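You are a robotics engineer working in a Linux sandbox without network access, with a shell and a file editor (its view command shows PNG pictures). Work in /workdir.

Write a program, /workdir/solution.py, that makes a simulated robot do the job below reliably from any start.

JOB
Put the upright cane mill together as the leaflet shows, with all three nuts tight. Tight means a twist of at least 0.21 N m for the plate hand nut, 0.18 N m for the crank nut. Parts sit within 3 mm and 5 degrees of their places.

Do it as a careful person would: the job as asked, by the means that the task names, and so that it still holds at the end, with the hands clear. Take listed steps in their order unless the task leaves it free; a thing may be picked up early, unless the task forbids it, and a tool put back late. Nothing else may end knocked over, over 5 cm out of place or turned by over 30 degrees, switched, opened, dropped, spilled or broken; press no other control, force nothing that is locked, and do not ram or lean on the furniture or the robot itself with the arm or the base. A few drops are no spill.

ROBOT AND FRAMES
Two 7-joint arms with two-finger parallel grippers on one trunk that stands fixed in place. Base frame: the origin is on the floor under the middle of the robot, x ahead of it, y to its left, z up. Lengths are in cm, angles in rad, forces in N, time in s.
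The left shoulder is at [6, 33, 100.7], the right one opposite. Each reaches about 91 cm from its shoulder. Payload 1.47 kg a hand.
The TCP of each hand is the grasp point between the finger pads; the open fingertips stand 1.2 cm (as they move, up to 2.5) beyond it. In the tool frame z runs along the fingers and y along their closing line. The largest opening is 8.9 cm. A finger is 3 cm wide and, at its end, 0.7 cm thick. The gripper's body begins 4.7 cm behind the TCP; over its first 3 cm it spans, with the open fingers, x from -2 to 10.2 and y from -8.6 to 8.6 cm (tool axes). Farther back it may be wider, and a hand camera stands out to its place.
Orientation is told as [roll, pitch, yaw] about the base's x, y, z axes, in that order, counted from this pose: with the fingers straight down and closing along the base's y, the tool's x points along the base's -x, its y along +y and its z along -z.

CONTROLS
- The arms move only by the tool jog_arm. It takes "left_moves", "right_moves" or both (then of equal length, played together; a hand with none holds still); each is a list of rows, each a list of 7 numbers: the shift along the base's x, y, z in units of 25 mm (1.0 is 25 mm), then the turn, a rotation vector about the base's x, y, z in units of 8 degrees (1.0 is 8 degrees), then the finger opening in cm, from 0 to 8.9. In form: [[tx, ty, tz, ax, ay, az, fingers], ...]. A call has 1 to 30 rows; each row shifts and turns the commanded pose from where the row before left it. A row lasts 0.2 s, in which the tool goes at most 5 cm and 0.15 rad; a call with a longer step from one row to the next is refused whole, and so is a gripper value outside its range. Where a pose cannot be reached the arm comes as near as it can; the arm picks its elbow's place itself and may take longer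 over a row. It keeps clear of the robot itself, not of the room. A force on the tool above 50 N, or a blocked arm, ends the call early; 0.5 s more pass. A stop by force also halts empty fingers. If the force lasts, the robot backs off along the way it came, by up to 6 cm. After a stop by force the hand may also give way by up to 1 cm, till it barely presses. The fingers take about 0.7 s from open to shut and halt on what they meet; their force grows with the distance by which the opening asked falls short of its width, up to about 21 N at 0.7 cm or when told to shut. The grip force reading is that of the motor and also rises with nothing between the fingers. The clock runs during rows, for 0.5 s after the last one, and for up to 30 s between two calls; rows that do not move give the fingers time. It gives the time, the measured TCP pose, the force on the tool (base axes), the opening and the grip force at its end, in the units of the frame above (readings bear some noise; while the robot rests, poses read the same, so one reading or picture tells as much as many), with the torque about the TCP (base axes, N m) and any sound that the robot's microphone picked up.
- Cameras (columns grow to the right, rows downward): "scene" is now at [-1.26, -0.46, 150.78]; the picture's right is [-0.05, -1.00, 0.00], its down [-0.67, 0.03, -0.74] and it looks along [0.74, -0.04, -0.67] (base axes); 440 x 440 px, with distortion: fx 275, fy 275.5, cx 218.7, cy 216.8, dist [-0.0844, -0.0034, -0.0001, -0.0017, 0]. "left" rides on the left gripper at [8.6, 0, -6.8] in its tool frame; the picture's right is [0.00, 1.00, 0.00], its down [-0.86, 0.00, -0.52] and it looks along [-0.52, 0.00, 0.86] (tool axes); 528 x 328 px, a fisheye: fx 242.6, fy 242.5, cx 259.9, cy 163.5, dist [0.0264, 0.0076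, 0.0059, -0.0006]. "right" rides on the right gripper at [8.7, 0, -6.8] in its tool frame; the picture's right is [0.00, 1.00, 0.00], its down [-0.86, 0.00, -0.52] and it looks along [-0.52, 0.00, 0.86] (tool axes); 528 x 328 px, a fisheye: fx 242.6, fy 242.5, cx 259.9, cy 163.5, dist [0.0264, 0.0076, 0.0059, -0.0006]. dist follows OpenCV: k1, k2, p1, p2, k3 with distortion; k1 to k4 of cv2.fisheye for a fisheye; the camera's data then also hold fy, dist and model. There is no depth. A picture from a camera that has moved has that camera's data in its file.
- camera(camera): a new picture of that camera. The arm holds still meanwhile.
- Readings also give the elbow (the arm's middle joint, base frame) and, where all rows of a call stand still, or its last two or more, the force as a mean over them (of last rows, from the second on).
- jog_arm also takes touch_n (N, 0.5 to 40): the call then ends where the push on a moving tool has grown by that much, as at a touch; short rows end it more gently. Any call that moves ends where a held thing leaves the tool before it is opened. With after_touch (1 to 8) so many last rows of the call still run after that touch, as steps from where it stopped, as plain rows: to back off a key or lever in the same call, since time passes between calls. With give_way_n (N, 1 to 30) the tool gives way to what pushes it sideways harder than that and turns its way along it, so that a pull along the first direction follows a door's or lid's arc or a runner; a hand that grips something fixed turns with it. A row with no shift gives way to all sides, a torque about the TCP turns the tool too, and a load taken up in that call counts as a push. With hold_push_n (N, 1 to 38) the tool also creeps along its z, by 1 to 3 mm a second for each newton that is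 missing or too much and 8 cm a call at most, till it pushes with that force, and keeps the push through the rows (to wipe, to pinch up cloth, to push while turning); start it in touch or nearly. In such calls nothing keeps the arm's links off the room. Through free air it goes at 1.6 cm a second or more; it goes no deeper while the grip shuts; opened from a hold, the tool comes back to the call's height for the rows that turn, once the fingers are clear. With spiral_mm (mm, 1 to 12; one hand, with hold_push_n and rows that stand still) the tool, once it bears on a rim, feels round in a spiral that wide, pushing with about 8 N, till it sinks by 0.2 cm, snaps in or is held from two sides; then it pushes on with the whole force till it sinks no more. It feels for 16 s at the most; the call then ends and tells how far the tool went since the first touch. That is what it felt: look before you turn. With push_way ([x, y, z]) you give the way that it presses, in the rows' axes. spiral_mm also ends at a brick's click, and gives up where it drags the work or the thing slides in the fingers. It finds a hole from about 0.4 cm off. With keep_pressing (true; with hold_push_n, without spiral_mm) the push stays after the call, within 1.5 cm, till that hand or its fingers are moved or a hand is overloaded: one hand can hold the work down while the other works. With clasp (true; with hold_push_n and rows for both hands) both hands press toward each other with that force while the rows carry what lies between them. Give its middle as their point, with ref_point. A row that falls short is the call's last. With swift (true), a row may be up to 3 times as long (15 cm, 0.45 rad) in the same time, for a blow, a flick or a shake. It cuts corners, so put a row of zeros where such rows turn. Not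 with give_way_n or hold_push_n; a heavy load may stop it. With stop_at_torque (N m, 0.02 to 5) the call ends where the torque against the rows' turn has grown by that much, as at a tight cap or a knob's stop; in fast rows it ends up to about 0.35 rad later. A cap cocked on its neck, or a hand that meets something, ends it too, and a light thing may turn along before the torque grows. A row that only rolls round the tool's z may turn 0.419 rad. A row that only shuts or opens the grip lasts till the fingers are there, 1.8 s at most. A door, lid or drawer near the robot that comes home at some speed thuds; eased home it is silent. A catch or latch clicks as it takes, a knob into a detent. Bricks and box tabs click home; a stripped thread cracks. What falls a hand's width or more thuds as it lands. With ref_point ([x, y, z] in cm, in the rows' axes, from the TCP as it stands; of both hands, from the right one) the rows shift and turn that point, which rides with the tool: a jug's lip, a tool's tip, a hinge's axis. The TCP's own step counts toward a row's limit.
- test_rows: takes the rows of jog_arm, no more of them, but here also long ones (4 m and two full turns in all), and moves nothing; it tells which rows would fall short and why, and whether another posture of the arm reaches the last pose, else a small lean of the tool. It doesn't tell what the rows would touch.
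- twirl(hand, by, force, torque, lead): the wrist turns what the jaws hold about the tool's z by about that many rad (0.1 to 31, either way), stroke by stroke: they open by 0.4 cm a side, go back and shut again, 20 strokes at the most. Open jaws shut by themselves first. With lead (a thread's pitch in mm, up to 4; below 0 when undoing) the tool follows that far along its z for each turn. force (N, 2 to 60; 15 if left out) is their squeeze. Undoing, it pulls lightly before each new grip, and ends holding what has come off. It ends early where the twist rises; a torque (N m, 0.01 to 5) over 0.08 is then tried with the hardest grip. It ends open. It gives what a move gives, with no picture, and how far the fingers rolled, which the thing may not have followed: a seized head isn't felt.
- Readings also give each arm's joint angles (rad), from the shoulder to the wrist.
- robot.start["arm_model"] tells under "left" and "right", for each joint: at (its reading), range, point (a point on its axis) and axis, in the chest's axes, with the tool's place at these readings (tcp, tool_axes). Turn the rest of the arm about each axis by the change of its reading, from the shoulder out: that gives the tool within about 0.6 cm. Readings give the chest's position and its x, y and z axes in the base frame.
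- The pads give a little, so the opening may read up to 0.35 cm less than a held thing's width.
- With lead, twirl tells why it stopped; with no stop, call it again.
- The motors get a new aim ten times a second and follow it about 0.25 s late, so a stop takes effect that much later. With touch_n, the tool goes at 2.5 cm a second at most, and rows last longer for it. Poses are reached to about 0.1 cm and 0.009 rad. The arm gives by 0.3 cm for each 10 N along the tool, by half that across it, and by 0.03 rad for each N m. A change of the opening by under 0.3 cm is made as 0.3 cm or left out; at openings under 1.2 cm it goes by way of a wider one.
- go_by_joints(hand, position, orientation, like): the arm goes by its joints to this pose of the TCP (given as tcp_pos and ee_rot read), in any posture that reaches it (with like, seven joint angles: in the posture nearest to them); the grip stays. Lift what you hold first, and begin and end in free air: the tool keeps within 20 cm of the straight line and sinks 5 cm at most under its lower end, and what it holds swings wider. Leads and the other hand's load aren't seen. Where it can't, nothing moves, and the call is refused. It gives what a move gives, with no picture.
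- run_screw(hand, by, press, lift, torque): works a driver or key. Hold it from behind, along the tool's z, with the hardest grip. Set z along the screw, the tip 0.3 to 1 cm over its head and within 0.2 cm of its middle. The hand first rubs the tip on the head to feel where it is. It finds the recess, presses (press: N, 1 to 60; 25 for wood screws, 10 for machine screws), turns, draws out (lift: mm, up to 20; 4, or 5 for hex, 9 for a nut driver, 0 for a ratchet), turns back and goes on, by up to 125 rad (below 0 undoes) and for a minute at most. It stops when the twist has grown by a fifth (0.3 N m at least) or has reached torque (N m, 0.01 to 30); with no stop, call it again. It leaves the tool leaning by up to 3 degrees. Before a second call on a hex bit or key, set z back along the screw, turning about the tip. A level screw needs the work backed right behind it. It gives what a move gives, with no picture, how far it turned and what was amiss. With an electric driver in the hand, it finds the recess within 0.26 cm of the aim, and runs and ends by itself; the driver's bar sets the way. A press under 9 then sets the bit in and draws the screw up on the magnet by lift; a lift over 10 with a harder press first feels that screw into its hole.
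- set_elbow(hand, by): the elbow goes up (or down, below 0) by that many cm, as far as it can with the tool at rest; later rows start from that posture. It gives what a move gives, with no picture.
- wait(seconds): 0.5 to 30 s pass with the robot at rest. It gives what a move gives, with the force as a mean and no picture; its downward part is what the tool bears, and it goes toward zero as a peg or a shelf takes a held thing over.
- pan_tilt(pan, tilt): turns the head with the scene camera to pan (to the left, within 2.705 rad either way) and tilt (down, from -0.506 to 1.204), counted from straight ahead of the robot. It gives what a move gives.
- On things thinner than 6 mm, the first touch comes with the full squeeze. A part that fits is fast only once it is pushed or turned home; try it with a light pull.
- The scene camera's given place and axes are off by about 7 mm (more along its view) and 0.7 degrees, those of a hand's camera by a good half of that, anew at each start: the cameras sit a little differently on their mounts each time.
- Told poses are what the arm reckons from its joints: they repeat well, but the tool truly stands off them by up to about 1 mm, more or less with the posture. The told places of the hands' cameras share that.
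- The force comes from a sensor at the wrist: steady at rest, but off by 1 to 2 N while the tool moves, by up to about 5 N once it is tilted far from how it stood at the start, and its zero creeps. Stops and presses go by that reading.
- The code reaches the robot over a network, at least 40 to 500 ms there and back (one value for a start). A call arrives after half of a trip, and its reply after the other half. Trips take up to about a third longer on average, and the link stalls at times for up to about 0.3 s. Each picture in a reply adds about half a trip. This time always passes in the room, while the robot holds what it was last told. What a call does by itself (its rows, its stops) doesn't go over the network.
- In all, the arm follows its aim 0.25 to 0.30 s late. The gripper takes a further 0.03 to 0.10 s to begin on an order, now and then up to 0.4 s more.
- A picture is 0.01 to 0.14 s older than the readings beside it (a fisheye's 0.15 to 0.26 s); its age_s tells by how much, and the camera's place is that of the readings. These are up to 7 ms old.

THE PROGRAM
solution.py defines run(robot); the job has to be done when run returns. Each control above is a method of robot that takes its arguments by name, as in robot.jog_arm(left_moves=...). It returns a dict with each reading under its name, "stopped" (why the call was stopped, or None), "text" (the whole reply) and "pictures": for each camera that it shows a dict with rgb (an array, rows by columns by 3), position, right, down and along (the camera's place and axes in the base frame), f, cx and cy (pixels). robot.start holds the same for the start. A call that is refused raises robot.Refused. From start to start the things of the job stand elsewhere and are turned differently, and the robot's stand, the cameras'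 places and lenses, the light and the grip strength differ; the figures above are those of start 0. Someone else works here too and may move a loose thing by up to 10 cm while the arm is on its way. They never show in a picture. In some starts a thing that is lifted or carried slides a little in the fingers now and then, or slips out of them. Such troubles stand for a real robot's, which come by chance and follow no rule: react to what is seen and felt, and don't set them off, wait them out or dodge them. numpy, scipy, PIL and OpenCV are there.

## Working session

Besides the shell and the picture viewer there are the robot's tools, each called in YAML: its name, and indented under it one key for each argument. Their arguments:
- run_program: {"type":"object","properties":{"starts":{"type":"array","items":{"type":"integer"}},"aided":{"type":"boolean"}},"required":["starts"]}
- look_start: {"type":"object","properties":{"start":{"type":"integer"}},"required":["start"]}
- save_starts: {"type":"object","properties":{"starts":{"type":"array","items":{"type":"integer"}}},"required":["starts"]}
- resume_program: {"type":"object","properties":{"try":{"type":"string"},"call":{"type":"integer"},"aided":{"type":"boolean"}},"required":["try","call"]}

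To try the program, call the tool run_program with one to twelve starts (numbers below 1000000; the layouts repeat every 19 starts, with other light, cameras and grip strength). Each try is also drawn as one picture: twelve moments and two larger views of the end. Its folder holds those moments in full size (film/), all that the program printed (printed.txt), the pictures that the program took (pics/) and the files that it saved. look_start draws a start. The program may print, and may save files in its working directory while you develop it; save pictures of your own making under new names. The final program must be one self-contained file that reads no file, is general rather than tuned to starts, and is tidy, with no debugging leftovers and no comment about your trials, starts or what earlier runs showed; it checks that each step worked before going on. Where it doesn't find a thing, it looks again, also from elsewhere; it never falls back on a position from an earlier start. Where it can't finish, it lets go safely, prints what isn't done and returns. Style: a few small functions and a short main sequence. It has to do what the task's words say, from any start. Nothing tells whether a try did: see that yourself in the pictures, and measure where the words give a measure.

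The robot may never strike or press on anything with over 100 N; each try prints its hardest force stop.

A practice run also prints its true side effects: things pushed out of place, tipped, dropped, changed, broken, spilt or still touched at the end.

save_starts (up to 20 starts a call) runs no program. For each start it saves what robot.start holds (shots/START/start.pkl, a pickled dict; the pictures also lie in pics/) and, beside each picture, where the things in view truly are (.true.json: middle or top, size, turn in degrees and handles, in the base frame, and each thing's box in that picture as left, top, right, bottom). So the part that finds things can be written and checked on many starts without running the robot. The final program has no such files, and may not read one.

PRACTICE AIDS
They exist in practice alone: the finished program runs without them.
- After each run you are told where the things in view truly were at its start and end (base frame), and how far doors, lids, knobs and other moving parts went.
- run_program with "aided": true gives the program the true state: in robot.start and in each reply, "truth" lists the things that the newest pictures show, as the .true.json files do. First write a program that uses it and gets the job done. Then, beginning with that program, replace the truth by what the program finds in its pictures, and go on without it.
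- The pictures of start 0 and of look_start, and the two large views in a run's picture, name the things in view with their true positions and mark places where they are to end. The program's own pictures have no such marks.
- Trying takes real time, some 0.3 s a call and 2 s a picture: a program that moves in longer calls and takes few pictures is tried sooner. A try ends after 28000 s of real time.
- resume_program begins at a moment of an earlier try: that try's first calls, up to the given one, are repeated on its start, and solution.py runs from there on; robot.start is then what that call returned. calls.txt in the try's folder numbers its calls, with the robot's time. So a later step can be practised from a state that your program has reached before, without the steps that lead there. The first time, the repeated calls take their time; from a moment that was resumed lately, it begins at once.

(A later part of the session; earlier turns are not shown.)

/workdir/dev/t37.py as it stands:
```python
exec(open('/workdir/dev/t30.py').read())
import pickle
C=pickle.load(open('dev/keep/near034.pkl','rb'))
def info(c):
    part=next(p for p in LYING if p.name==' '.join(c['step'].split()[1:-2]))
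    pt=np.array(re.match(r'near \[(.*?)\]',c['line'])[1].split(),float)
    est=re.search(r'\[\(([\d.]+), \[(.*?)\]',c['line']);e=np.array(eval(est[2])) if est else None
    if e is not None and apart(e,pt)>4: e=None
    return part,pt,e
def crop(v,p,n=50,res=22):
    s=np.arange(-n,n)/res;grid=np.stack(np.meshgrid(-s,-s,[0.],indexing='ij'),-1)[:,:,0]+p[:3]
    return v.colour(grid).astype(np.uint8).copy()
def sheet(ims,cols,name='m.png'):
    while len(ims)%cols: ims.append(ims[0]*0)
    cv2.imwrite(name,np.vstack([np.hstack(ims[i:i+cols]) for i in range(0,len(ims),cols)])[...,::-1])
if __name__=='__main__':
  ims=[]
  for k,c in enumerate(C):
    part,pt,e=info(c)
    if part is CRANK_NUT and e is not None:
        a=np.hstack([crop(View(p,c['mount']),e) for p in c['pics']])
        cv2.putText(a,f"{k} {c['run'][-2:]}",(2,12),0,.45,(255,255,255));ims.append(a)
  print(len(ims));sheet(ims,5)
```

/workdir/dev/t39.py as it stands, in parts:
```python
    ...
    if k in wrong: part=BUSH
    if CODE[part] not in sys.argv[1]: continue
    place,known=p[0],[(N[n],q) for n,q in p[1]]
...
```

View /workdir/m.png

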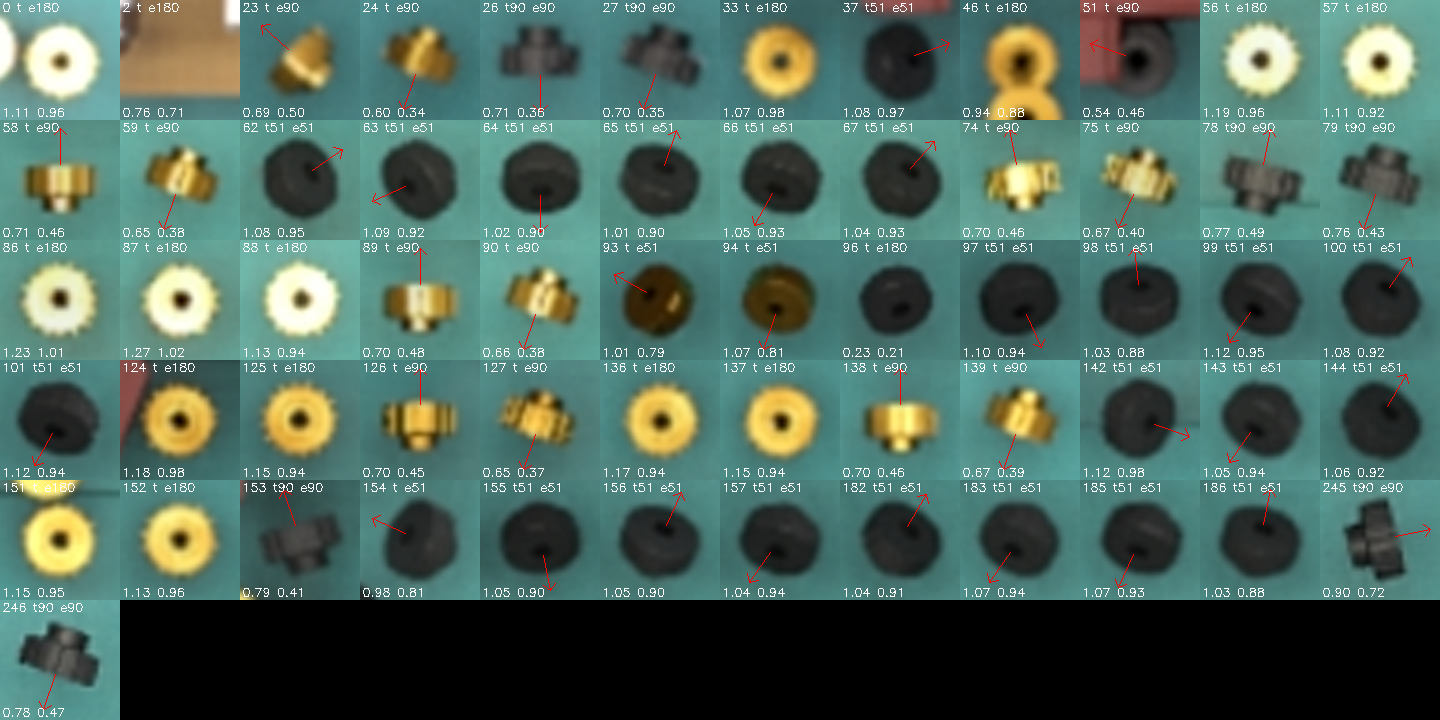

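```bash
cd /workdir && sed -i 's/    if CODE\[part\] not in sys.argv\[1\]: continue/    if CODE[part] not in sys.argv[1] and k not in (2,51,46,24,37): continue/' dev/t39.py; time python3 dev/t39.py b 0.7 0.4
```

```text
99
real	1m57.560s
user	1m56.547s
sys	0m0.725s
```

View /workdir/m.png

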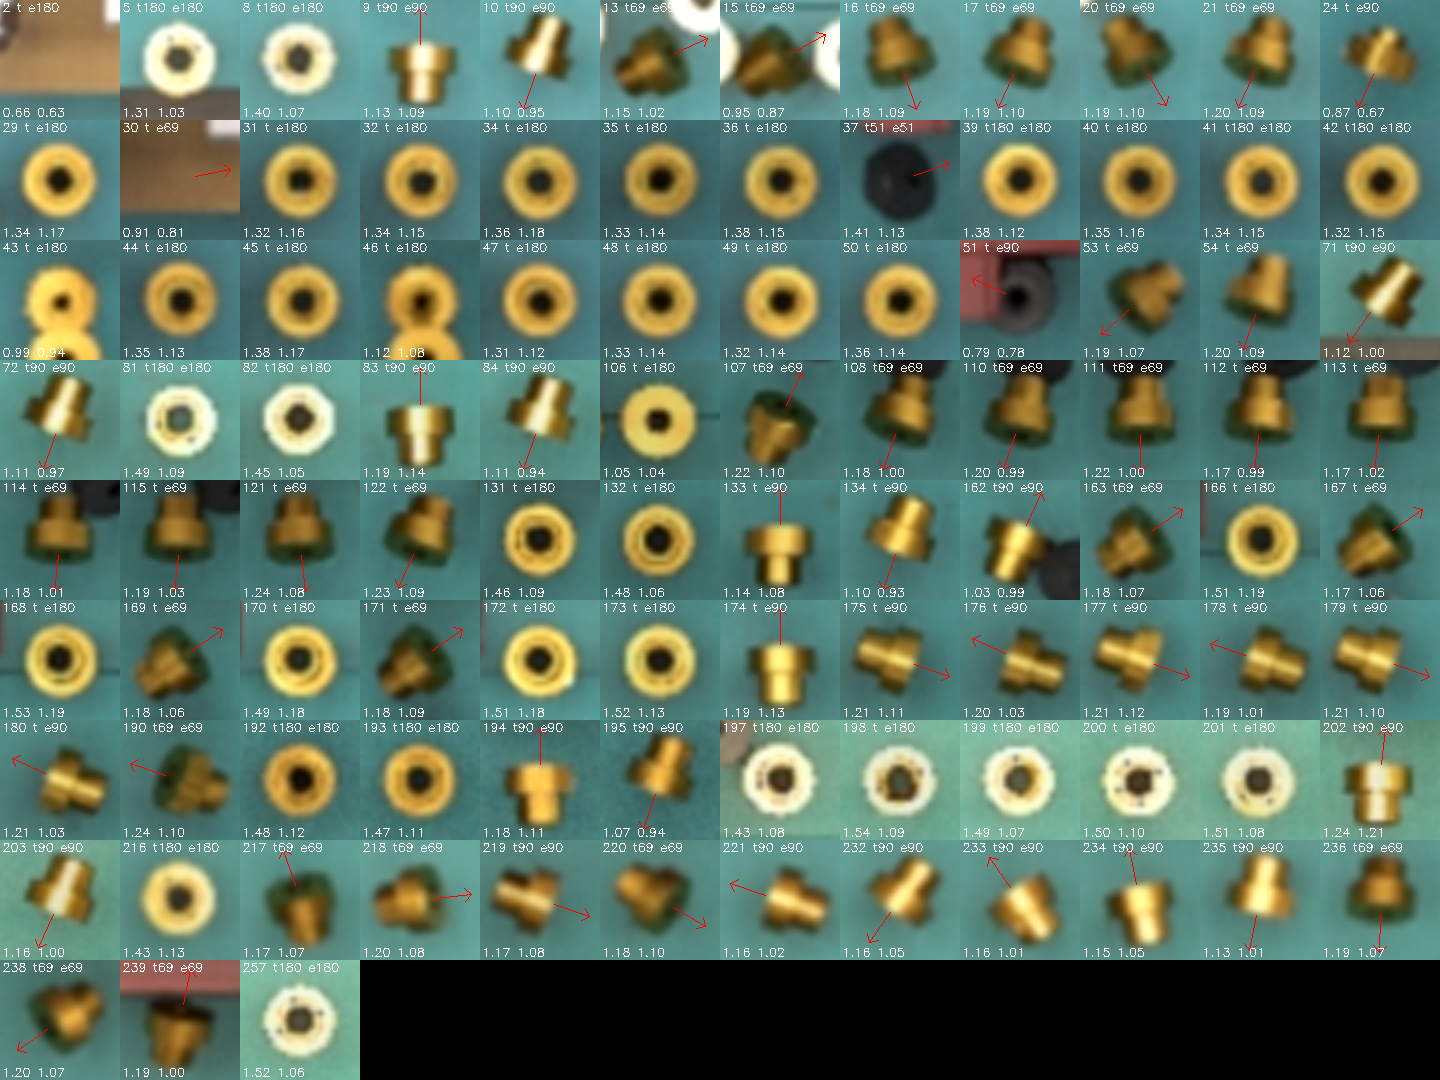

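```bash
cd /workdir && ls && ls src dev runs && wc -l src/*.py && cat src/1_head.py src/2_vision.py
```

```text
__pycache__
build.sh
camlib.py
dev
drops.py
kin.py
lg.sh
lg2.sh
m.png
m2.png
mkres.py
mont.py
o.txt
pics
rec.sh
runs
shots
solution.py
src
start0
summ.py
tr.sh
dev:
ba.py
base0.py
devtail.py
exp.py
exp_all.py
exp_all2.py
exp_crank.py
exp_cranknut.py
exp_fallc.py
exp_falll.py
exp_fallr.py
exp_full.py
exp_on.py
exp_reach.py
exp_rec.py
exp_stress.py
exp_v3.py
exp_x.py
fix.pkl
keep
meas.py
meas2.py
off.py
pic.py
plot.py
resume.py
src_v1
src_v2
src_v3
src_v4
src_v5
st1.py
st2.py
st3.py
t10.py
t11.py
t12.py
t13.py
t14.py
t15.py
t16.py
t2.py
t3.py
t30.py
t31.py
t32.py
t33.py
t34.py
t35.py
t36.py
t37.py
t38.py
t39.py
t4.py
t5.py
t6.py
t7.py
t8.py
t9.py
t_find.py
vis0.py

runs:
002_start3
003_start0
004_start11
005_start11
005_start4
006_start0
006_start10
006_start13
006_start16
006_start18
006_start8
007_start11
008_start11
009_start11
010_start11
011_start11
012_start11
013_start11
014_start11
015_start11
016_start11
017_start24
017_start29
017_start32
017_start35
017_start37
017_start38
018_start24
018_start29
018_start32
018_start35
018_start37
018_start38
018_start39
018_start40
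018_start41
018_start42
018_start44
018_start45
019_start29
019_start39
019_start40
020_start29
021_start24
021_start32
022_start24
023_start24
024_start24
025_start29
025_start32
025_start35
025_start37
025_start40
025_start41
026_start32
027_start29
027_start35
027_start37
027_start40
027_start41
027_start44
027_start46
027_start47
027_start49
027_start50
027_start52
027_start53
028_start44
029_start49
030_start29
031_start29
032_start29
033_start29
033_start37
033_start40
033_start41
033_start44
033_start50
033_start54
033_start55
033_start56
033_start57
033_start58
033_start59
034_start20
034_start21
034_start22
034_start23
034_start25
034_start26
034_start37
034_start40
034_start50
034_start55
034_start56
034_start59

src:
1_head.py
2_vision.py
3_hand.py
4_handling.py
5_steps.py
   90 src/1_head.py
  330 src/2_vision.py
  224 src/3_hand.py
  304 src/4_handling.py
  253 src/5_steps.py
 1201 total
"""Assemble the upright cane mill in the leaflet's order.

Lengths are in cm and angles in degrees. A place is [x, y, z, yaw] in the base frame.
"""
import itertools
from collections import namedtuple
from contextlib import suppress
from functools import cache, cached_property, partial

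import cv2
import numpy as np
from scipy.ndimage import maximum_filter, median_filter
from scipy.optimize import least_squares
from scipy.spatial.transform import Rotation

# The mill, counted from the mouth of the driving roller's socket; x points away from the spout.
SOCKETS = np.array([[0, 0, 0], [-3.214, -3.83, 0], [-3.214, 3.83, 0]])
STUDS = np.array([[-0.6, 7.82, 0], [-0.6, -7.82, 0]])
GUIDE_SOCKET, SPOUT = np.array([-3.9, 0, 0]), np.array([-8, 0, 0])
BASE_HEIGHT, PLATE_TOP, JOURNAL_TOP, STUD_TOP, CRANK_TOP, SHAFT_TOP = 3.4, 9.0, 10.1, 10.6, 12.6, 13.8
LEDGES = -BASE_HEIGHT, -1.1, 0.0, 7.5, PLATE_TOP  # what a part can fall on: table, rack, base, gears, plate
RIB, KNOB, TOOTH = np.array([-3.5, 0, 0]), np.array([7.6, 0, 4.2]), 360 / 14

# A part is located by its upper face, height above its foot. It is held at hold above its foot, across its width.
Part = namedtuple("Part", "name number material height hold width tilt bore")
BUSH = Part("bush", 6, "brass", 2.2, 1.6, 2.64, 10, 0.5)
SLEEVE = Part("spacer sleeve", 2, "black", 8.0, 6.2, 2.2, 20, 0.445)
HAND_NUT = Part("plate hand nut", 2, "black", 1.9, 1.0, 3.0, 20, 0.41)
CRANK_NUT = Part("crank nut", 1, "brass", 1.7, 1.05, 2.66, 20, 0.31)
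GUIDE = Part("cane guide", 1, "steel", 7.8, 5.4, 1.35, 14, None)
ROLLER = Part("roller", 3, "wood", 8.5, 9.3, 1.0, 20, None)
PLATE = Part("top plate", 1, "red", 1.0, 1.75, 1.0, 20, None)
CRANK = Part("crank", 1, "steel", 1.2, 0.7, 2.4, 20, None)
RINGS = BUSH, SLEEVE, HAND_NUT, CRANK_NUT
TIGHT = {HAND_NUT: 0.21, CRANK_NUT: 0.18}

# A fallen part: the slopes its axis can rest at, and its sections (from, to, radius, material) from where it is held.
Lying = namedtuple("Lying", "slopes sections")
LYING = {BUSH: Lying((0, 21, -90), [(-0.5, 0.5, 1.32, "brass"), (-1.7, -0.5, 0.9, "brass")]),
         HAND_NUT: Lying((0, 39, -90), [(-0.6, 0.6, 1.5, "black"), (-1.3, -0.6, 0.75, "black")]),
         CRANK_NUT: Lying((0, 39, -90), [(-0.55, 0.55, 1.32, "brass"), (-1.15, -0.55, 0.65, "brass")]),
         SLEEVE: Lying((0,), [(-4, 4, 1.1, "black")]),
         GUIDE: Lying((0,), [(-3.4, 2.8, 0.72, "steel"), (-5, -3.4, 0.45, "steel")]),
         CRANK: Lying((0,), [(-1.9, 1.9, 1.1, "wood"), (-3.4, -2.2, 1.1, "steel")]),
         ROLLER: Lying((4,), [(-3.1, 2.9, 2.2, "wood"), (2.9, 3.7, 2.4, "steel"), (3.7, 6.2, 0.4, "steel"),
                              (-4.9, -3.1, 0.4, "steel")])}

# A step of the leaflet; seat is where the part's foot belongs, in the mill's axes.
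Step = namedtuple("Step", "hand verb part seat do")

UP = np.array([0.0, 0.0, 1.0])
FINGERTIP = np.array([0.0, 0.0, 2.45])
WIDE, ABOVE, ACROSS, ASLANT = 8.9, 20.0, 24.0, 14.5
STROKE, KNOB_HELD_AT, LAID_AT = (95, -35), 85, -160


class Trouble(Exception):
    """A step did not work."""


def turn(degrees, axis="z"):
    return Rotation.from_euler(axis, degrees, degrees=True).as_matrix()


def attitude(heading, tilt):
    """Tool axes with the camera on the side of the heading and the fingers leaning that way."""
    return turn(heading + 180) @ turn(tilt, "y") @ np.diag([-1.0, 1.0, -1.0])


def on(place, offset):
    """Points given in a thing's own axes, in the base frame."""
    return place[:3] + np.asarray(offset, float) @ turn(place[3]).T


def bearing(vector):
    return np.degrees(np.arctan2(vector[1], vector[0]))


def wrap(angle, period=360):
    return (angle + period / 2) % period - period / 2


def sin(degrees):
    return np.sin(np.radians(degrees))


def apart(a, b):
    return np.linalg.norm(np.asarray(a)[..., :2] - np.asarray(b)[..., :2], axis=-1)


# ---------------------------------------------------------------- seeing

def blur(image, width):
    return cv2.GaussianBlur(image, (0, 0), width)


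def disc(size):
    return cv2.getStructuringElement(cv2.MORPH_ELLIPSE, (size, size))


class View:
    """A hand camera's picture; mount is the camera's shift and turn from its told pose."""

    def __init__(self, picture, mount):
        self.picture, self.rgb = picture, picture["rgb"].astype(np.float32)
        self.mounted(mount)

    def mounted(self, mount):
        told = Rotation.from_matrix(np.column_stack([self.picture[k] for k in ("right", "down", "along")]))
        self.eye = self.picture["position"] + told.apply(mount[:3])
        self.axes = (told * Rotation.from_rotvec(mount[3:])).as_matrix()
        return self

    def pixel(self, points):
        p = self.picture
        q = (np.asarray(points, float) - self.eye) @ self.axes
        off = np.hypot(q[..., 0], q[..., 1]) + 1e-12
        angle = np.arctan2(off, q[..., 2])
        bent = angle * np.polyval([*p["dist"][::-1], 1], angle ** 2)
        return q[..., :2] * (bent / off)[..., None] * [p["f"], p["fy"]] + [p["cx"], p["cy"]]

    def sample(self, image, points):
        uv = self.pixel(points).astype(np.float32)
        values = cv2.remap(image, uv if uv.ndim == 3 else uv.reshape(1, -1, 2), None, cv2.INTER_CUBIC)
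        return values.reshape(uv.shape[:-1] + image.shape[2:])

    def colour(self, points):
        return self.sample(self.rgb, points).clip(0, 255)

    def shows(self, material, points):
        return self.sample(self.materials[material], points).clip(0, 1)

    @cached_property
    def materials(self):
        """Masks of what the parts are made of, within the green table top."""
        rgb = blur(self.rgb, 0.6)
        red, green, blue = np.moveaxis(rgb, -1, 0)
        table = (green > 1.25 * red + 2) & (blue > 1.1 * red)
        light = green / np.median(np.append(green[table], 100))
        grey = ~table & (rgb.min(-1) > 0.7 * rgb.max(-1) - 4)
        warm = (blue < 0.65 * green) & (red > 0.55 * green)
        top = cv2.morphologyEx(np.uint8(table & (light > 0.7)), cv2.MORPH_OPEN, np.ones((5, 5)))
        if top.any():
            cv2.fillConvexPoly(top, cv2.convexHull(cv2.findNonZero(top)), 1)
        glaring = (red > 245) & (blue < 235) | (light > 1.15) & (blue < 0.9 * red)
        masks = {"brass": warm | glaring, "wood": warm & (red > 1.4 * green), "red": is_red(rgb),
                 "black": grey & (light < 0.85), "steel": grey & (light > 0.72), "table": top}
        return {name: np.float32(mask * top) for name, mask in masks.items()}

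    def cut_out(self, grid):
        """What stands out from the table and the red castings on a level grid, with blurred edges cut halfway."""
        rgb = self.colour(grid)
        teal = blur(rgb[..., 2] - rgb[..., 0], 1)
        around = cv2.morphologyEx(blur(teal, 2), cv2.MORPH_CLOSE, np.ones((49, 49)))
        rough = np.float32((teal < 0.4 * around.clip(20)) & ~is_red(blur(rgb, 1)))
        inside, outside = cv2.erode(rough, np.ones((5, 5))), cv2.erode(1 - rough, np.ones((3, 3)))
        unlike = [np.linalg.norm(rgb - blur(rgb * side[..., None], 2) / (blur(side, 2)[..., None] + 1e-9), axis=2)
                  for side in (inside, outside)]
        return np.maximum(inside, (1 - outside) * (unlike[0] < unlike[1]))

    def at_height(self, point, z):
        """Where the line of sight through a point meets a level."""
        ray = point[:3] - self.eye
        return self.eye + ray * (z - self.eye[2]) / ray[2]

    def in_line(self, points, things):
        """Which points of a level lie in line of sight with one of the things, given as (part, place)."""
        hidden = np.zeros(points.shape[:-1], bool)
        for part, place in things:
            radius = 0 if part is PLATE else 2.6 if part is ROLLER else 1.6
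            for point in on(place, np.linspace(0 * UP, KNOB if part is CRANK else -part.height * UP, 6)):
                hidden |= apart(points, self.at_height(point, points.flat[2])) < radius
        return hidden


def circle(radius, centres=((0, 0, 0),), hole=True, count=48):
    """An outline: edge points and, for each, the way to its brighter side."""
    angles = np.arange(count) * 2 * np.pi / count
    out = np.column_stack([np.cos(angles), np.sin(angles), 0 * angles])
    return np.hstack([[c + radius * out, out if hole else -out] for c in centres])


def polygon(corners, hole=False):
    """The outline of a polygon whose corners run anticlockwise."""
    corners = np.array([[*c, 0] for c in corners], float)
    edges = []
    for a, b in zip(corners, np.roll(corners, -1, 0)):
        length = np.linalg.norm(b - a)
        inward = np.cross(UP, b - a) / length
        edges += [(a + s * (b - a), -inward if hole else inward) for s in np.linspace(0.2, 0.8, 4 + int(3 * length))]
    return np.array(edges).transpose(1, 0, 2)


CASTING = circle(0.95, SOCKETS)
GEAR = circle(2.17, hole=False, count=84)
GUIDE_TOP = polygon([(-0.67, -0.65), (0.42, -0.65), (0.78, 0), (0.42, 0.65), (-0.67, 0.65)])
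CRANK_ARM = polygon([(0, -1.22), (6, -0.95), (6, 0.95), (0, 1.22)])
CRANK_ARM = CRANK_ARM[:, abs(CRANK_ARM[1, :, 1]) > 0.5]
CRANK_HOLE = polygon([(-0.43, -0.43), (0.43, -0.43), (0.43, 0.43), (-0.43, 0.43)], hole=True)
OUTLINES = {PLATE: CASTING, ROLLER: GEAR, GUIDE: GUIDE_TOP, CRANK: np.hstack([CRANK_ARM, CRANK_HOLE, CRANK_HOLE])}

Fit = namedtuple("Fit", "place swell quality")


def edge_offsets(view, points, normals, reach, any_edge=False):
    """How far along each normal the edge lies, and whether there is a clear one."""
    steps = np.arange(-reach, reach + 0.01, 0.02)
    light = (view.colour(points[:, None] + normals[:, None] * steps[:, None]) / 255) ** 2
    slope = cv2.GaussianBlur(np.diff(light, axis=1), (9, 1), 2)
    slope = np.linalg.norm(slope if any_edge else slope.clip(0), axis=2)
    peak = slope.max(1)
    weight = np.clip(slope - 0.6 * peak[:, None], 0, None)
    offsets = weight @ (steps[:-1] + 0.01) / (weight.sum(1) + 1e-12)
    clear = (peak > 0.12 * np.percentile(peak, 75)) & (peak > 0.012 * light.max((1, 2)) + 1e-4)
    return offsets, clear & (abs(offsets) < 0.85 * reach)


def fit(view, outline, place, reach=0.35):
    """Slide and turn a level outline onto the edges in the picture."""
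    place, swell = np.array([*place, 0.0][:4], float), 0.0
    for span in (reach, min(reach, 0.28), min(reach, 0.22)):
        arms, normals = outline @ turn(place[3]).T
        offsets, clear = edge_offsets(view, place[:3] + arms + swell * normals, normals, span)
        model = np.column_stack([normals[:, :2], np.cross(arms, normals)[:, 2], np.ones(len(arms))])
        weight = clear * 1.0
        for scale in (0.3, 0.15, 0.08, 0.05, 0.04, 0.04):
            step = np.linalg.lstsq(model * weight[:, None], offsets * weight, rcond=1e-3)[0]
            miss = offsets - model @ step
            weight = clear / (1 + (miss / scale) ** 2)
        place += [step[0], step[1], 0, np.degrees(step[2])]
        swell += step[3]
    return Fit(place, swell, np.mean(clear & (abs(miss) < 0.06)))


def level_grid(centre, half):
    steps = np.arange(-round(10 * half), round(10 * half) + 1) / 10
    return np.stack(np.meshgrid(steps, steps, [0.0], indexing="ij"), -1)[:, :, 0] + centre[:3]


def peaks(grid, score, least):
    """The points of a grid where a score peaks; best first."""
    found = (score == maximum_filter(score, 15)) & (score > least)
    return grid[found][np.argsort(-score[found])][:60]


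def spots(view, centre, half, core, rim):
    """Points on a level that are darker than all round at the distance rim."""
    grid = level_grid(centre, half)
    image = np.log(view.colour(grid)[..., 0] + 15)
    smooth = blur(image, 1.2)
    around = [np.roll(smooth, np.rint(10 * p[:2]).astype(int), (0, 1)) for p in circle(rim, count=12)[0]]
    return peaks(grid, np.sort(around, axis=0)[1] - blur(image, 4 * core), 0.18)


def is_red(rgb):
    return (rgb[..., 0] > 1.25 * rgb[..., 1]) & (rgb[..., 0] - rgb[..., 1] > 2 * (rgb[..., 1] - rgb[..., 2]))


def colour_round(view, centre, radius):
    return np.median(view.colour(centre[:3] + circle(radius)[0]), axis=0)


def rim_seen(view, radius, centre, slack, hole=False):
    """The share of a rim, on the side where no flank shows, that lies where it should."""
    points, normals = circle(radius, [centre[:3]], not hole)
    far = np.argsort(normals @ (view.eye - centre[:3]))[:24]
    offsets, clear = edge_offsets(view, points[far], normals[far], 0.45, any_edge=True)
    return np.mean(clear & (abs(offsets) < slack))


def ring_at(view, ring, point):
    """The fit of a ring's bore near a point, if bore and rim are both as wide as they should be."""
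    bore = fit(view, circle(ring.bore), point)
    if bore.quality > 0.6 and abs(bore.swell) < 0.12 and rim_seen(view, ring.width / 2, bore.place, 0.17) > 0.6:
        return bore
    return None


def ring_near(view, ring, point):
    bores = (ring_at(view, ring, spot) for spot in spots(view, point, 2.5, 0.4, 0.85) if apart(spot, point) < 1.2)
    return next(filter(None, bores), None)


def find_rings(view, centre, half):
    """Bushes, sleeves and nuts that stand on the table round a point of it, as (part, place)."""
    found = []
    for level, flank, rings in (2, 0.1, (BUSH, CRANK_NUT, HAND_NUT)), (8, 0.25, (SLEEVE,)):
        for point in spots(view, centre + level * UP, half, 0.4, 0.85):
            red, green, blue = face = colour_round(view, point, 0.85)
            alike = np.linalg.norm(view.colour(point + circle(2.1)[0]) - face, axis=1) < 12 + 0.17 * red
            if alike.mean() > flank or not 0.6 * red < green < 1.25 * red:
                continue
            brass = red > 175 or blue < 0.6 * red
            bores = {ring: ring_at(view, ring, view.at_height(point, centre[2] + ring.height))
                     for ring in rings if brass == (ring in (BUSH, CRANK_NUT))}
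            found += [(abs(bore.swell), ring, bore.place) for ring, bore in bores.items() if bore]
    kept = []
    for _, ring, place in sorted(found, key=lambda guess: guess[0]):
        if all(apart(view.at_height(place, other[2]), other) > 1 for _, other in kept):
            kept.append((ring, place))
    return kept


def find_casting(view, z, base):
    """The base or the top plate, by its three sockets; their spacing tells its height."""
    found = spots(view, np.array([*view.eye[:2], z]), 32, 0.9, 1.45)
    found = [fit(view, circle(0.95), p, 0.5) for p in found if is_red(colour_round(view, p, 1.45))]
    found = [complex(*f.place[:2]) for f in found if f.quality > 0.6 and abs(f.swell) < 0.25]
    pattern = SOCKETS[:, 0] + 1j * SOCKETS[:, 1]
    for trio in itertools.permutations(found, 3):
        scale, origin = np.polyfit(pattern, trio, 1)
        if not 0.75 < abs(scale) < 1.3 or abs(scale * pattern + origin - trio).max() > 0.2:
            continue
        rear = view.eye + (np.array([origin.real, origin.imag, z]) - view.eye) / abs(scale)
        place = np.array([*rear, np.degrees(np.angle(scale))])
        corners = view.colour(on(place, [[-5, 8, 0], [-5, -8, 0], [-6.3, 3, 0], [-6.3, -3, 0]]))
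        if (is_red(corners).sum() >= 3) == base:
            return place
    return None


def crank_at(view, point, outline, least):
    """The place of the crank whose hole is near a point, if it is there."""
    arms = {yaw: view.colour(on([*point[:3], yaw], CRANK_ARM[0] * 0.7)) for yaw in range(-180, 180, 4)}
    yaw = max(arms, key=lambda yaw: arms[yaw].min(1).mean())
    crank = fit(view, outline, [*point[:3], yaw])
    steel = arms[yaw].min(1) > 0.7 * arms[yaw].max(1) + 10
    return crank.place if crank.quality > least and abs(crank.swell) < 0.2 and steel.mean() > 0.6 else None


def find_crank(view, centre, half):
    """The crank on the table round a point of it, as a list of one (part, place) or none."""
    holes = spots(view, centre + CRANK.height * UP, half, 0.4, 0.85)
    found = (crank_at(view, hole, OUTLINES[CRANK], 0.7) for hole in holes)
    return [(CRANK, place) for place in found if place is not None][:1]


def find_steel(view, part, centre, half):
    """Rollers, by their gears, or the guide, by its top, on the level of a point."""
    core, yaws, least = (2.2, [0], 0.4) if part is ROLLER else (0.7, range(-180, 180, 30), 0.86)
    grid = level_grid(centre, half)
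    rgb = view.colour(grid)
    steel = (2 * rgb.min(2) - rgb.max(2)).clip(0)
    radii = apart(level_grid(UP, 3), UP)
    inside, outside = radii < core, abs(radii - core - 0.4) < 0.4
    score = cv2.filter2D(steel, -1, inside / inside.sum() - outside / outside.sum())
    found = [max((fit(view, OUTLINES[part], [*p, yaw]) for yaw in yaws), key=lambda f: f.quality)
             for p in peaks(grid, score, 35)[:16]]
    return [f.place for f in found if f.quality > least and abs(f.swell) < 0.12]


def tooth_yaw(view, gear):
    """The direction of one of a gear's teeth."""
    points, out = circle(2.42, [gear[:3]], count=168)
    rgb = view.colour(points)
    teeth = np.linalg.norm(rgb - median_filter(rgb, (13, 1), mode="wrap"), axis=1)
    return np.degrees(np.angle(teeth @ (out[:, 0] + 1j * out[:, 1]) ** 14)) / 14


@cache
def silhouette(part, yaw):
    """Weights for the sections of a lying part, and for a margin round them."""
    sections = LYING[part].sections
    size = max(max(-low, high, radius) for low, high, radius, _ in sections) + 1
    along, across, _ = np.moveaxis(level_grid(0 * UP, size) @ turn(yaw), -1, 0)
    blocks = np.float32([(low < along) & (along <= high) & (abs(across) < radius + 0.1)
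                         for low, high, radius, _ in sections])
    margin = cv2.dilate(blocks.sum(0), disc(11)) - blocks.sum(0)
    return blocks / blocks.sum(), margin / margin.sum()


def find_fallen(views, part, centre, half):
    """Where a part may lie on its side round a point of the ground, as (score, place); yaw is toward its top."""
    sections, scores = LYING[part].sections, []
    grid = level_grid(centre + sections[0][2] * UP, half)
    masks = [np.mean([view.shows(section[3], grid) for view in views], axis=0) for section in sections]
    for yaw in range(0, 360, 6):
        blocks, margin = silhouette(part, yaw)
        scores.append(sum(cv2.filter2D(mask, -1, block) for mask, block in zip(masks, blocks))
                      - cv2.filter2D(masks[0], -1, margin))
    scored = np.dstack([grid, 6 * np.argmax(scores, axis=0), np.max(scores, axis=0)])
    return [(found[4], found[:4]) for found in peaks(scored, scored[..., 4], 0.6 if len(views) == 1 else 0.3)]


def poses(ring):
    """For each way in which a ring can rest: yaw, slope, and the rims of its sections and of its bore's upper end."""
    slopes, sections = LYING[ring]
    for slope in slopes:
        end = sections[0][1] if slope >= 0 else sections[1][0]
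        rims = [circle(radius, [low * UP, high * UP], count=16)[0]
                for low, high, radius, _ in [*sections, (end, end, ring.bore, None)]]
        for yaw in range(0, 360, 6 if slope >= 0 else 360):
            posed = rims @ (turn(yaw) @ turn(90 - slope, "y")).T
            yield yaw, slope, posed - (posed[..., 2].min() + sections[0][2]) * UP


def shadow(rims, sight):
    """What the hulls of these rims hide of a level grid, seen from one direction."""
    shape = np.zeros((61, 61), np.float32)
    for rim in rims - rims[..., 2:] * sight / sight[2]:
        cv2.fillConvexPoly(shape, cv2.convexHull(np.int32(160 * (rim[:, 1::-1] + 3))), 1, shift=4)
    return shape


def resting(views, ring, place, known):
    """How a short ring rests near a place, by outline and bore from several sides: (match, [x, y, z, yaw, slope])."""
    grid, found = level_grid(place, 4.5), []
    masks = [(2 * view.cut_out(grid) - 1) * view.shows("table", grid) * ~view.in_line(grid, known) for view in views]
    pits = [cv2.morphologyEx(np.log(view.colour(grid)[..., 0] + 15), cv2.MORPH_BLACKHAT, disc(15)) for view in views]
    for yaw, slope, rims in poses(ring):
        score = -9.0 * (apart(grid, place) > 1.7)
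        for view, mask, pit in zip(views, masks, pits):
            body, bore = shadow(rims[:2], view.eye - place[:3]), shadow(rims[2:], view.eye - place[:3])
            score += cv2.filter2D(mask, -1, 2 * body - cv2.dilate(body, disc(7)) * EDGE - body * (1 - EDGE)) / 600
            score += (abs(slope) > 30) * BORE * cv2.filter2D(pit.clip(0, 1) - 0.2, -1, bore / bore.sum())
        found.append((score.max() / len(views), [*grid.reshape(-1, 3)[score.argmax()], yaw, slope]))
    log("resting", [(round(s, 2), p[3:]) for s, p in sorted({p[4]: (float(s), p) for s, p in sorted(found)}.values())[::-1]])
    return max(found)
```

```bash
cd /workdir && cat src/3_hand.py
```

```text
# ---------------------------------------------------------------- moving

class Hand:
    """One arm, steered by a point that rides with the tool: the fingertips or a held part's foot."""

    def __init__(self, robot, name, fitted):
        self.robot, self.name, self.reply, self.fitted = robot, name, robot.start, fitted
        self.side = 1 if name == "left" else -1
        self.mount, self.base, self.mishaps = np.zeros(6), None, 0
        self.rider, self.opening, self.taken_from = FINGERTIP, WIDE, None
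        self.aim, self.heading, self.tilt = self.pose(), 180.0, 0.0

    def read(self, key):
        return np.array(self.reply[f"{self.name}_{key}"], float)

    def pose(self):
        return self.read("tcp_pos"), Rotation.from_euler("xyz", self.read("ee_rot")).as_matrix() @ attitude(180, 0)

    def point(self, pose=None):
        tcp, axes = pose or self.pose()
        return tcp + axes @ self.rider

    def steer_by(self, point):
        tcp, axes = self.pose()
        self.rider = (point[:3] - tcp) @ axes

    def mill(self, offset, z=0.0):
        """A point given in the mill's axes, as this arm reckons it."""
        return on(self.base, offset) + z * UP

    def table(self, point):
        return np.array([*point[:2], self.base[2] - BASE_HEIGHT])

    def follow(self, share):
        """Rows count from the commanded pose, which is not told: draw its estimate toward the measured one."""
        (aim, aim_axes), (tcp, axes) = self.aim, self.pose()
        twist = Rotation.from_matrix(axes @ aim_axes.T).as_rotvec()
        self.aim = aim + share * (tcp - aim), Rotation.from_rotvec(share * twist).as_matrix() @ aim_axes
        if np.linalg.norm(twist) > 0.06:
            self.heading, self.tilt = wrap(bearing(axes[:, 1]) + 90), np.degrees(np.arcsin(axes[2, 0]))

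    def jog(self, rows, **options):
        """Play rows; tells why they were cut short, if so."""
        for first in range(0, len(rows), 30):
            chunk = [[*map(float, row), float(self.opening)] for row in rows[first:first + 30]]
            self.reply = self.robot.jog_arm(**{f"{self.name}_moves": chunk}, **options)
            if self.reply["stopped"]:
                break
        if self.reply["stopped"] or "hold_push_n" in options:
            self.follow(1)
        return self.reply["stopped"]

    def move(self, point, heading=None, tilt=None, step=3.0, swing=8.0, **options):
        """Take the steered point straight to a place while the tool turns about it."""
        start = np.array([*self.point(self.aim), self.heading, self.tilt])
        goal = np.array([*point[:3], self.heading if heading is None else heading, self.tilt if tilt is None else tilt])
        count = int(max(np.linalg.norm((goal - start)[:3]) / step, np.linalg.norm((goal - start)[3:]) / swing)) + 1
        rows = []
        for stage in np.linspace(start, goal, count + 1):
            axes = attitude(*stage[3:])
            tcp = stage[:3] - axes @ self.rider
            twist = Rotation.from_matrix(axes @ self.aim[1].T).as_rotvec(degrees=True)
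            pieces = int(np.linalg.norm(twist) / 8.3) + 1
            rows += [np.append((tcp - self.aim[0]) / 2.5, twist / 8) / pieces] * pieces
            self.aim, (self.heading, self.tilt) = (tcp, axes), stage[3:]
        return self.jog([*rows, np.zeros(6)], **options)

    def go(self, point, heading=None, tilt=None, **options):
        """A move through free air."""
        for _ in range(3):
            if self.move(point, heading, tilt, **options):
                raise Trouble(self.reply["stopped"])
            if np.linalg.norm(self.point() - point[:3]) < 0.3:
                return self.follow(0.1)
            self.follow(1)
        raise Trouble(f"the {self.name} hand falls short of its aim")

    def rise(self, z, **options):
        point = self.point(self.aim)
        if point[2] < z - 0.2:
            self.go([*point[:2], z], **options)

    def lower(self, point):
        """Go gently to a point, or as far as a touch."""
        return self.move(point, step=0.15, touch_n=3)

    def swing(self, point, heading, tilt):
        """Go by the joints. The told poses hold only while the arm keeps to one kind of posture."""
        axes = attitude(heading, tilt)
        self.aim, self.heading, self.tilt = (point[:3] - axes @ self.rider, axes), heading, tilt
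        try:
            self.reply = self.robot.go_by_joints(
                hand=self.name, position=self.aim[0].tolist(),
                orientation=Rotation.from_matrix(axes @ attitude(180, 0)).as_euler("xyz").tolist(),
                like=[0.2, 0.4, 0, 1.7, 0, 0.8, float(0.3 + self.side * np.radians(heading))])
        finally:
            arrived = np.linalg.norm(self.point() - point[:3]) < 1
            self.follow(0.3 if arrived else 1)
        if self.reply["stopped"] or not arrived:
            raise Trouble(self.reply["stopped"] or f"the {self.name} hand falls short of its aim")

    def get_clear(self):
        """Rise to a level above the mill, or as near to it as the arm reaches."""
        point = self.point(self.aim)
        if point[2] < self.base[2] + ABOVE - 0.5 and self.move([*point[:2], self.base[2] + ABOVE]):
            raise Trouble(self.reply["stopped"])

    def beyond(self, tips, heading, tilt):
        """By how much a pose lies beyond the arm's reach."""
        along = attitude(heading, tilt)[:, 2]
        wrist = tips[:3] - 27.15 * along - [6, 33 * self.side, 100.7]
        return np.hypot(wrist @ along, np.linalg.norm(np.cross(wrist, along)) - 7.6) - 63.5

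    def over(self, point, heading, tilt):
        """The point in reach on the level above the mill that is nearest to being over a point."""
        point = np.array([*point[:2], self.base[2] + ABOVE])
        short = self.beyond(point + attitude(heading, tilt) @ (FINGERTIP - self.rider), heading, tilt)
        return point - [1.3 * max(0, short), 0, 0]

    def travel(self, point, heading, tilt, wary=False):
        """Go to a point by way of the level above the mill. Wary, or after a mishap, it comes down feeling its way."""
        self.get_clear()
        self.swing(self.over(point, heading, tilt), heading, tilt)
        wary = wary or self.mishaps and point[2] < self.base[2] + SHAFT_TOP
        self.go(point, **({"step": 1, "touch_n": 6} if wary else {}))

    def park(self):
        self.travel(self.mill([-16, 42 * self.side, ABOVE]), 0, 31)

    def grip(self, opening):
        self.opening = opening
        self.jog(np.zeros((3, 6)))
        return float(self.read("width"))

    def release(self, gap=0.9):
        self.grip(min(WIDE, float(self.read("width")) + gap))
        self.rider, self.taken_from = FINGERTIP, None

    def look(self):
        return View(self.robot.camera(camera=self.name)["pictures"][self.name], self.mount)

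    def look_down(self, point):
        """A picture from high above a point, or from as near as its reach and the other hand allow."""
        self.get_clear()
        self.opening, aside = WIDE, max(-ACROSS, (point[1] - self.base[1]) * self.side)
        self.travel(self.over([point[0] - 2.7, self.base[1] + aside * self.side], 0, 31), 0, 31)
        return self.look()


def find_base(hand):
    for x, y in (55, -5), (60, -15), (60, 5), (48, -10):
        hand.swing([x, y, 98], 0, 31)
        base = find_casting(hand.look(), 77, True)
        if base is not None:
            return base
    raise Trouble("the mill's base is not to be seen")


def calibrate(hand, base):
    """Find how the camera sits on the hand, and where the base is, from views all round it and from a touch."""
    sights, hand.base = [], base
    hand.swing(hand.mill([-5, 0, ABOVE]), 0, 31)
    for x, y, heading, tilt in [(-5, 0, 0, 45), (-3, 10, 0, 20), (-3, -7, 0, 20), (-7, 0, 50, 20), (-9, 0, -10, 5),
                                (-3, 3, -70, 20), (-5, 4, -120, 10), (-7, 0, -160, -25)]:
        hand.go(on(base, [x, y * hand.side, STUD_TOP + 3]), heading * hand.side, tilt)
        view = hand.look()
        seen = find_casting(view, base[2], True)
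        for socket in SOCKETS if seen is not None else []:
            hole = fit(view, circle(0.94), on(seen, socket))
            if hole.quality > 0.8:
                sights.append((view, socket, view.pixel(hole.place[:3])))

    def misses(guess, felt):
        seen = [view.mounted(guess[4:]).pixel(on(guess[:4], socket)) - pixel for view, socket, pixel in sights]
        return np.concatenate([*seen, guess[4:7] * 0.4, guess[7:] * 25, 10 * (guess[2] - np.array(felt))])

    solve = partial(least_squares, misses, [*base, *hand.mount], loss="soft_l1", f_scale=0.4, x_scale="jac")
    best = solve(args=[[]])
    if len(sights) < 15 or np.std(best.fun) > 0.8:
        raise Trouble(f"the {hand.name} camera could not be calibrated on the base")
    hand.base, hand.opening = best.x[:4], 2.7
    hand.travel(hand.mill(1.7 * UP), 0, 20)
    if not hand.lower(hand.mill(-0.7 * UP)):
        raise Trouble("the base is not felt where it was seen")
    hand.base, hand.mount = np.split(solve(args=[[hand.point()[2] - 1.5 * sin(20)]]).x, [4])
    log("cal", best.x, np.std(best.fun), hand.point()[2] - 1.5 * sin(20), [*hand.base.round(4).tolist(), *hand.mount.round(5).tolist()])


def get_ready(left, right):
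    """Find the mill, and calibrate each hand on it."""
    for hand in right, left:
        hand.swing([52, 40 * hand.side, 100], 0, 31)
    base = find_base(right)
    for hand in right, left:
        try:
            calibrate(hand, base)
        except Trouble:
            hand.get_clear()
            calibrate(hand, find_base(hand))
        hand.park()


def posts(hand, things):
    """Points on the sides of the mill and of the loose things, which the gripper has to miss."""
    shapes = {ROLLER: [(0 * UP, 2.8), (6.3 * UP, 0.6)],
              CRANK: [(0 * UP, 1.2), ([3.5, 0, 0], 1.2), (KNOB, 1.2)],
              PLATE: [([-1.5, y, 0], 3) for y in (-6.5, 0, 6.5)] + [(RIB + 2 * UP, 1.4)]}
    rounds = [(hand.mill(stud, STUD_TOP), 0.5) for stud in STUDS] + [(hand.mill(SPOUT), 1.7)]
    rounds += [(hand.mill([x, y, 0]), 1.3) for x in (-5.4, -1.5, 2.2) for y in (-8.8, -4.4, 0, 4.4, 8.8)]
    for part, place in things + hand.fitted:
        rounds += [(on(place, top), radius) for top, radius in shapes.get(part, [(0 * UP, part.width / 2)])]
    return np.vstack([circle(radius, [top - depth * UP for depth in np.arange(0, top[2] - hand.table(top)[2])],
                             count=12)[0] for top, radius in rounds])


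def clearance(tips, heading, tilt, opening, points):
    """The least gap between the points and the fingers, their links, the gripper's body and the camera."""
    x, y, z = ((points - tips) @ attitude(heading, tilt)).T
    half = opening / 2
    blocks = [(-1.5, 1.5, half + 0.7, 0), (-1.5, 1.5, half + 1.35, 1), (-1, 1, half + 3.2, 4.8), (-1, 1, half + 5, 6.2),
              (-3, 3, 5.3, 7), (0, 11, 1.3, 9), (-5.9, 0, 1.7, 10.8)]
    return min(np.max([back - x, x - front, abs(y) - side, z + low], axis=0).min() for back, front, side, low in blocks)
```

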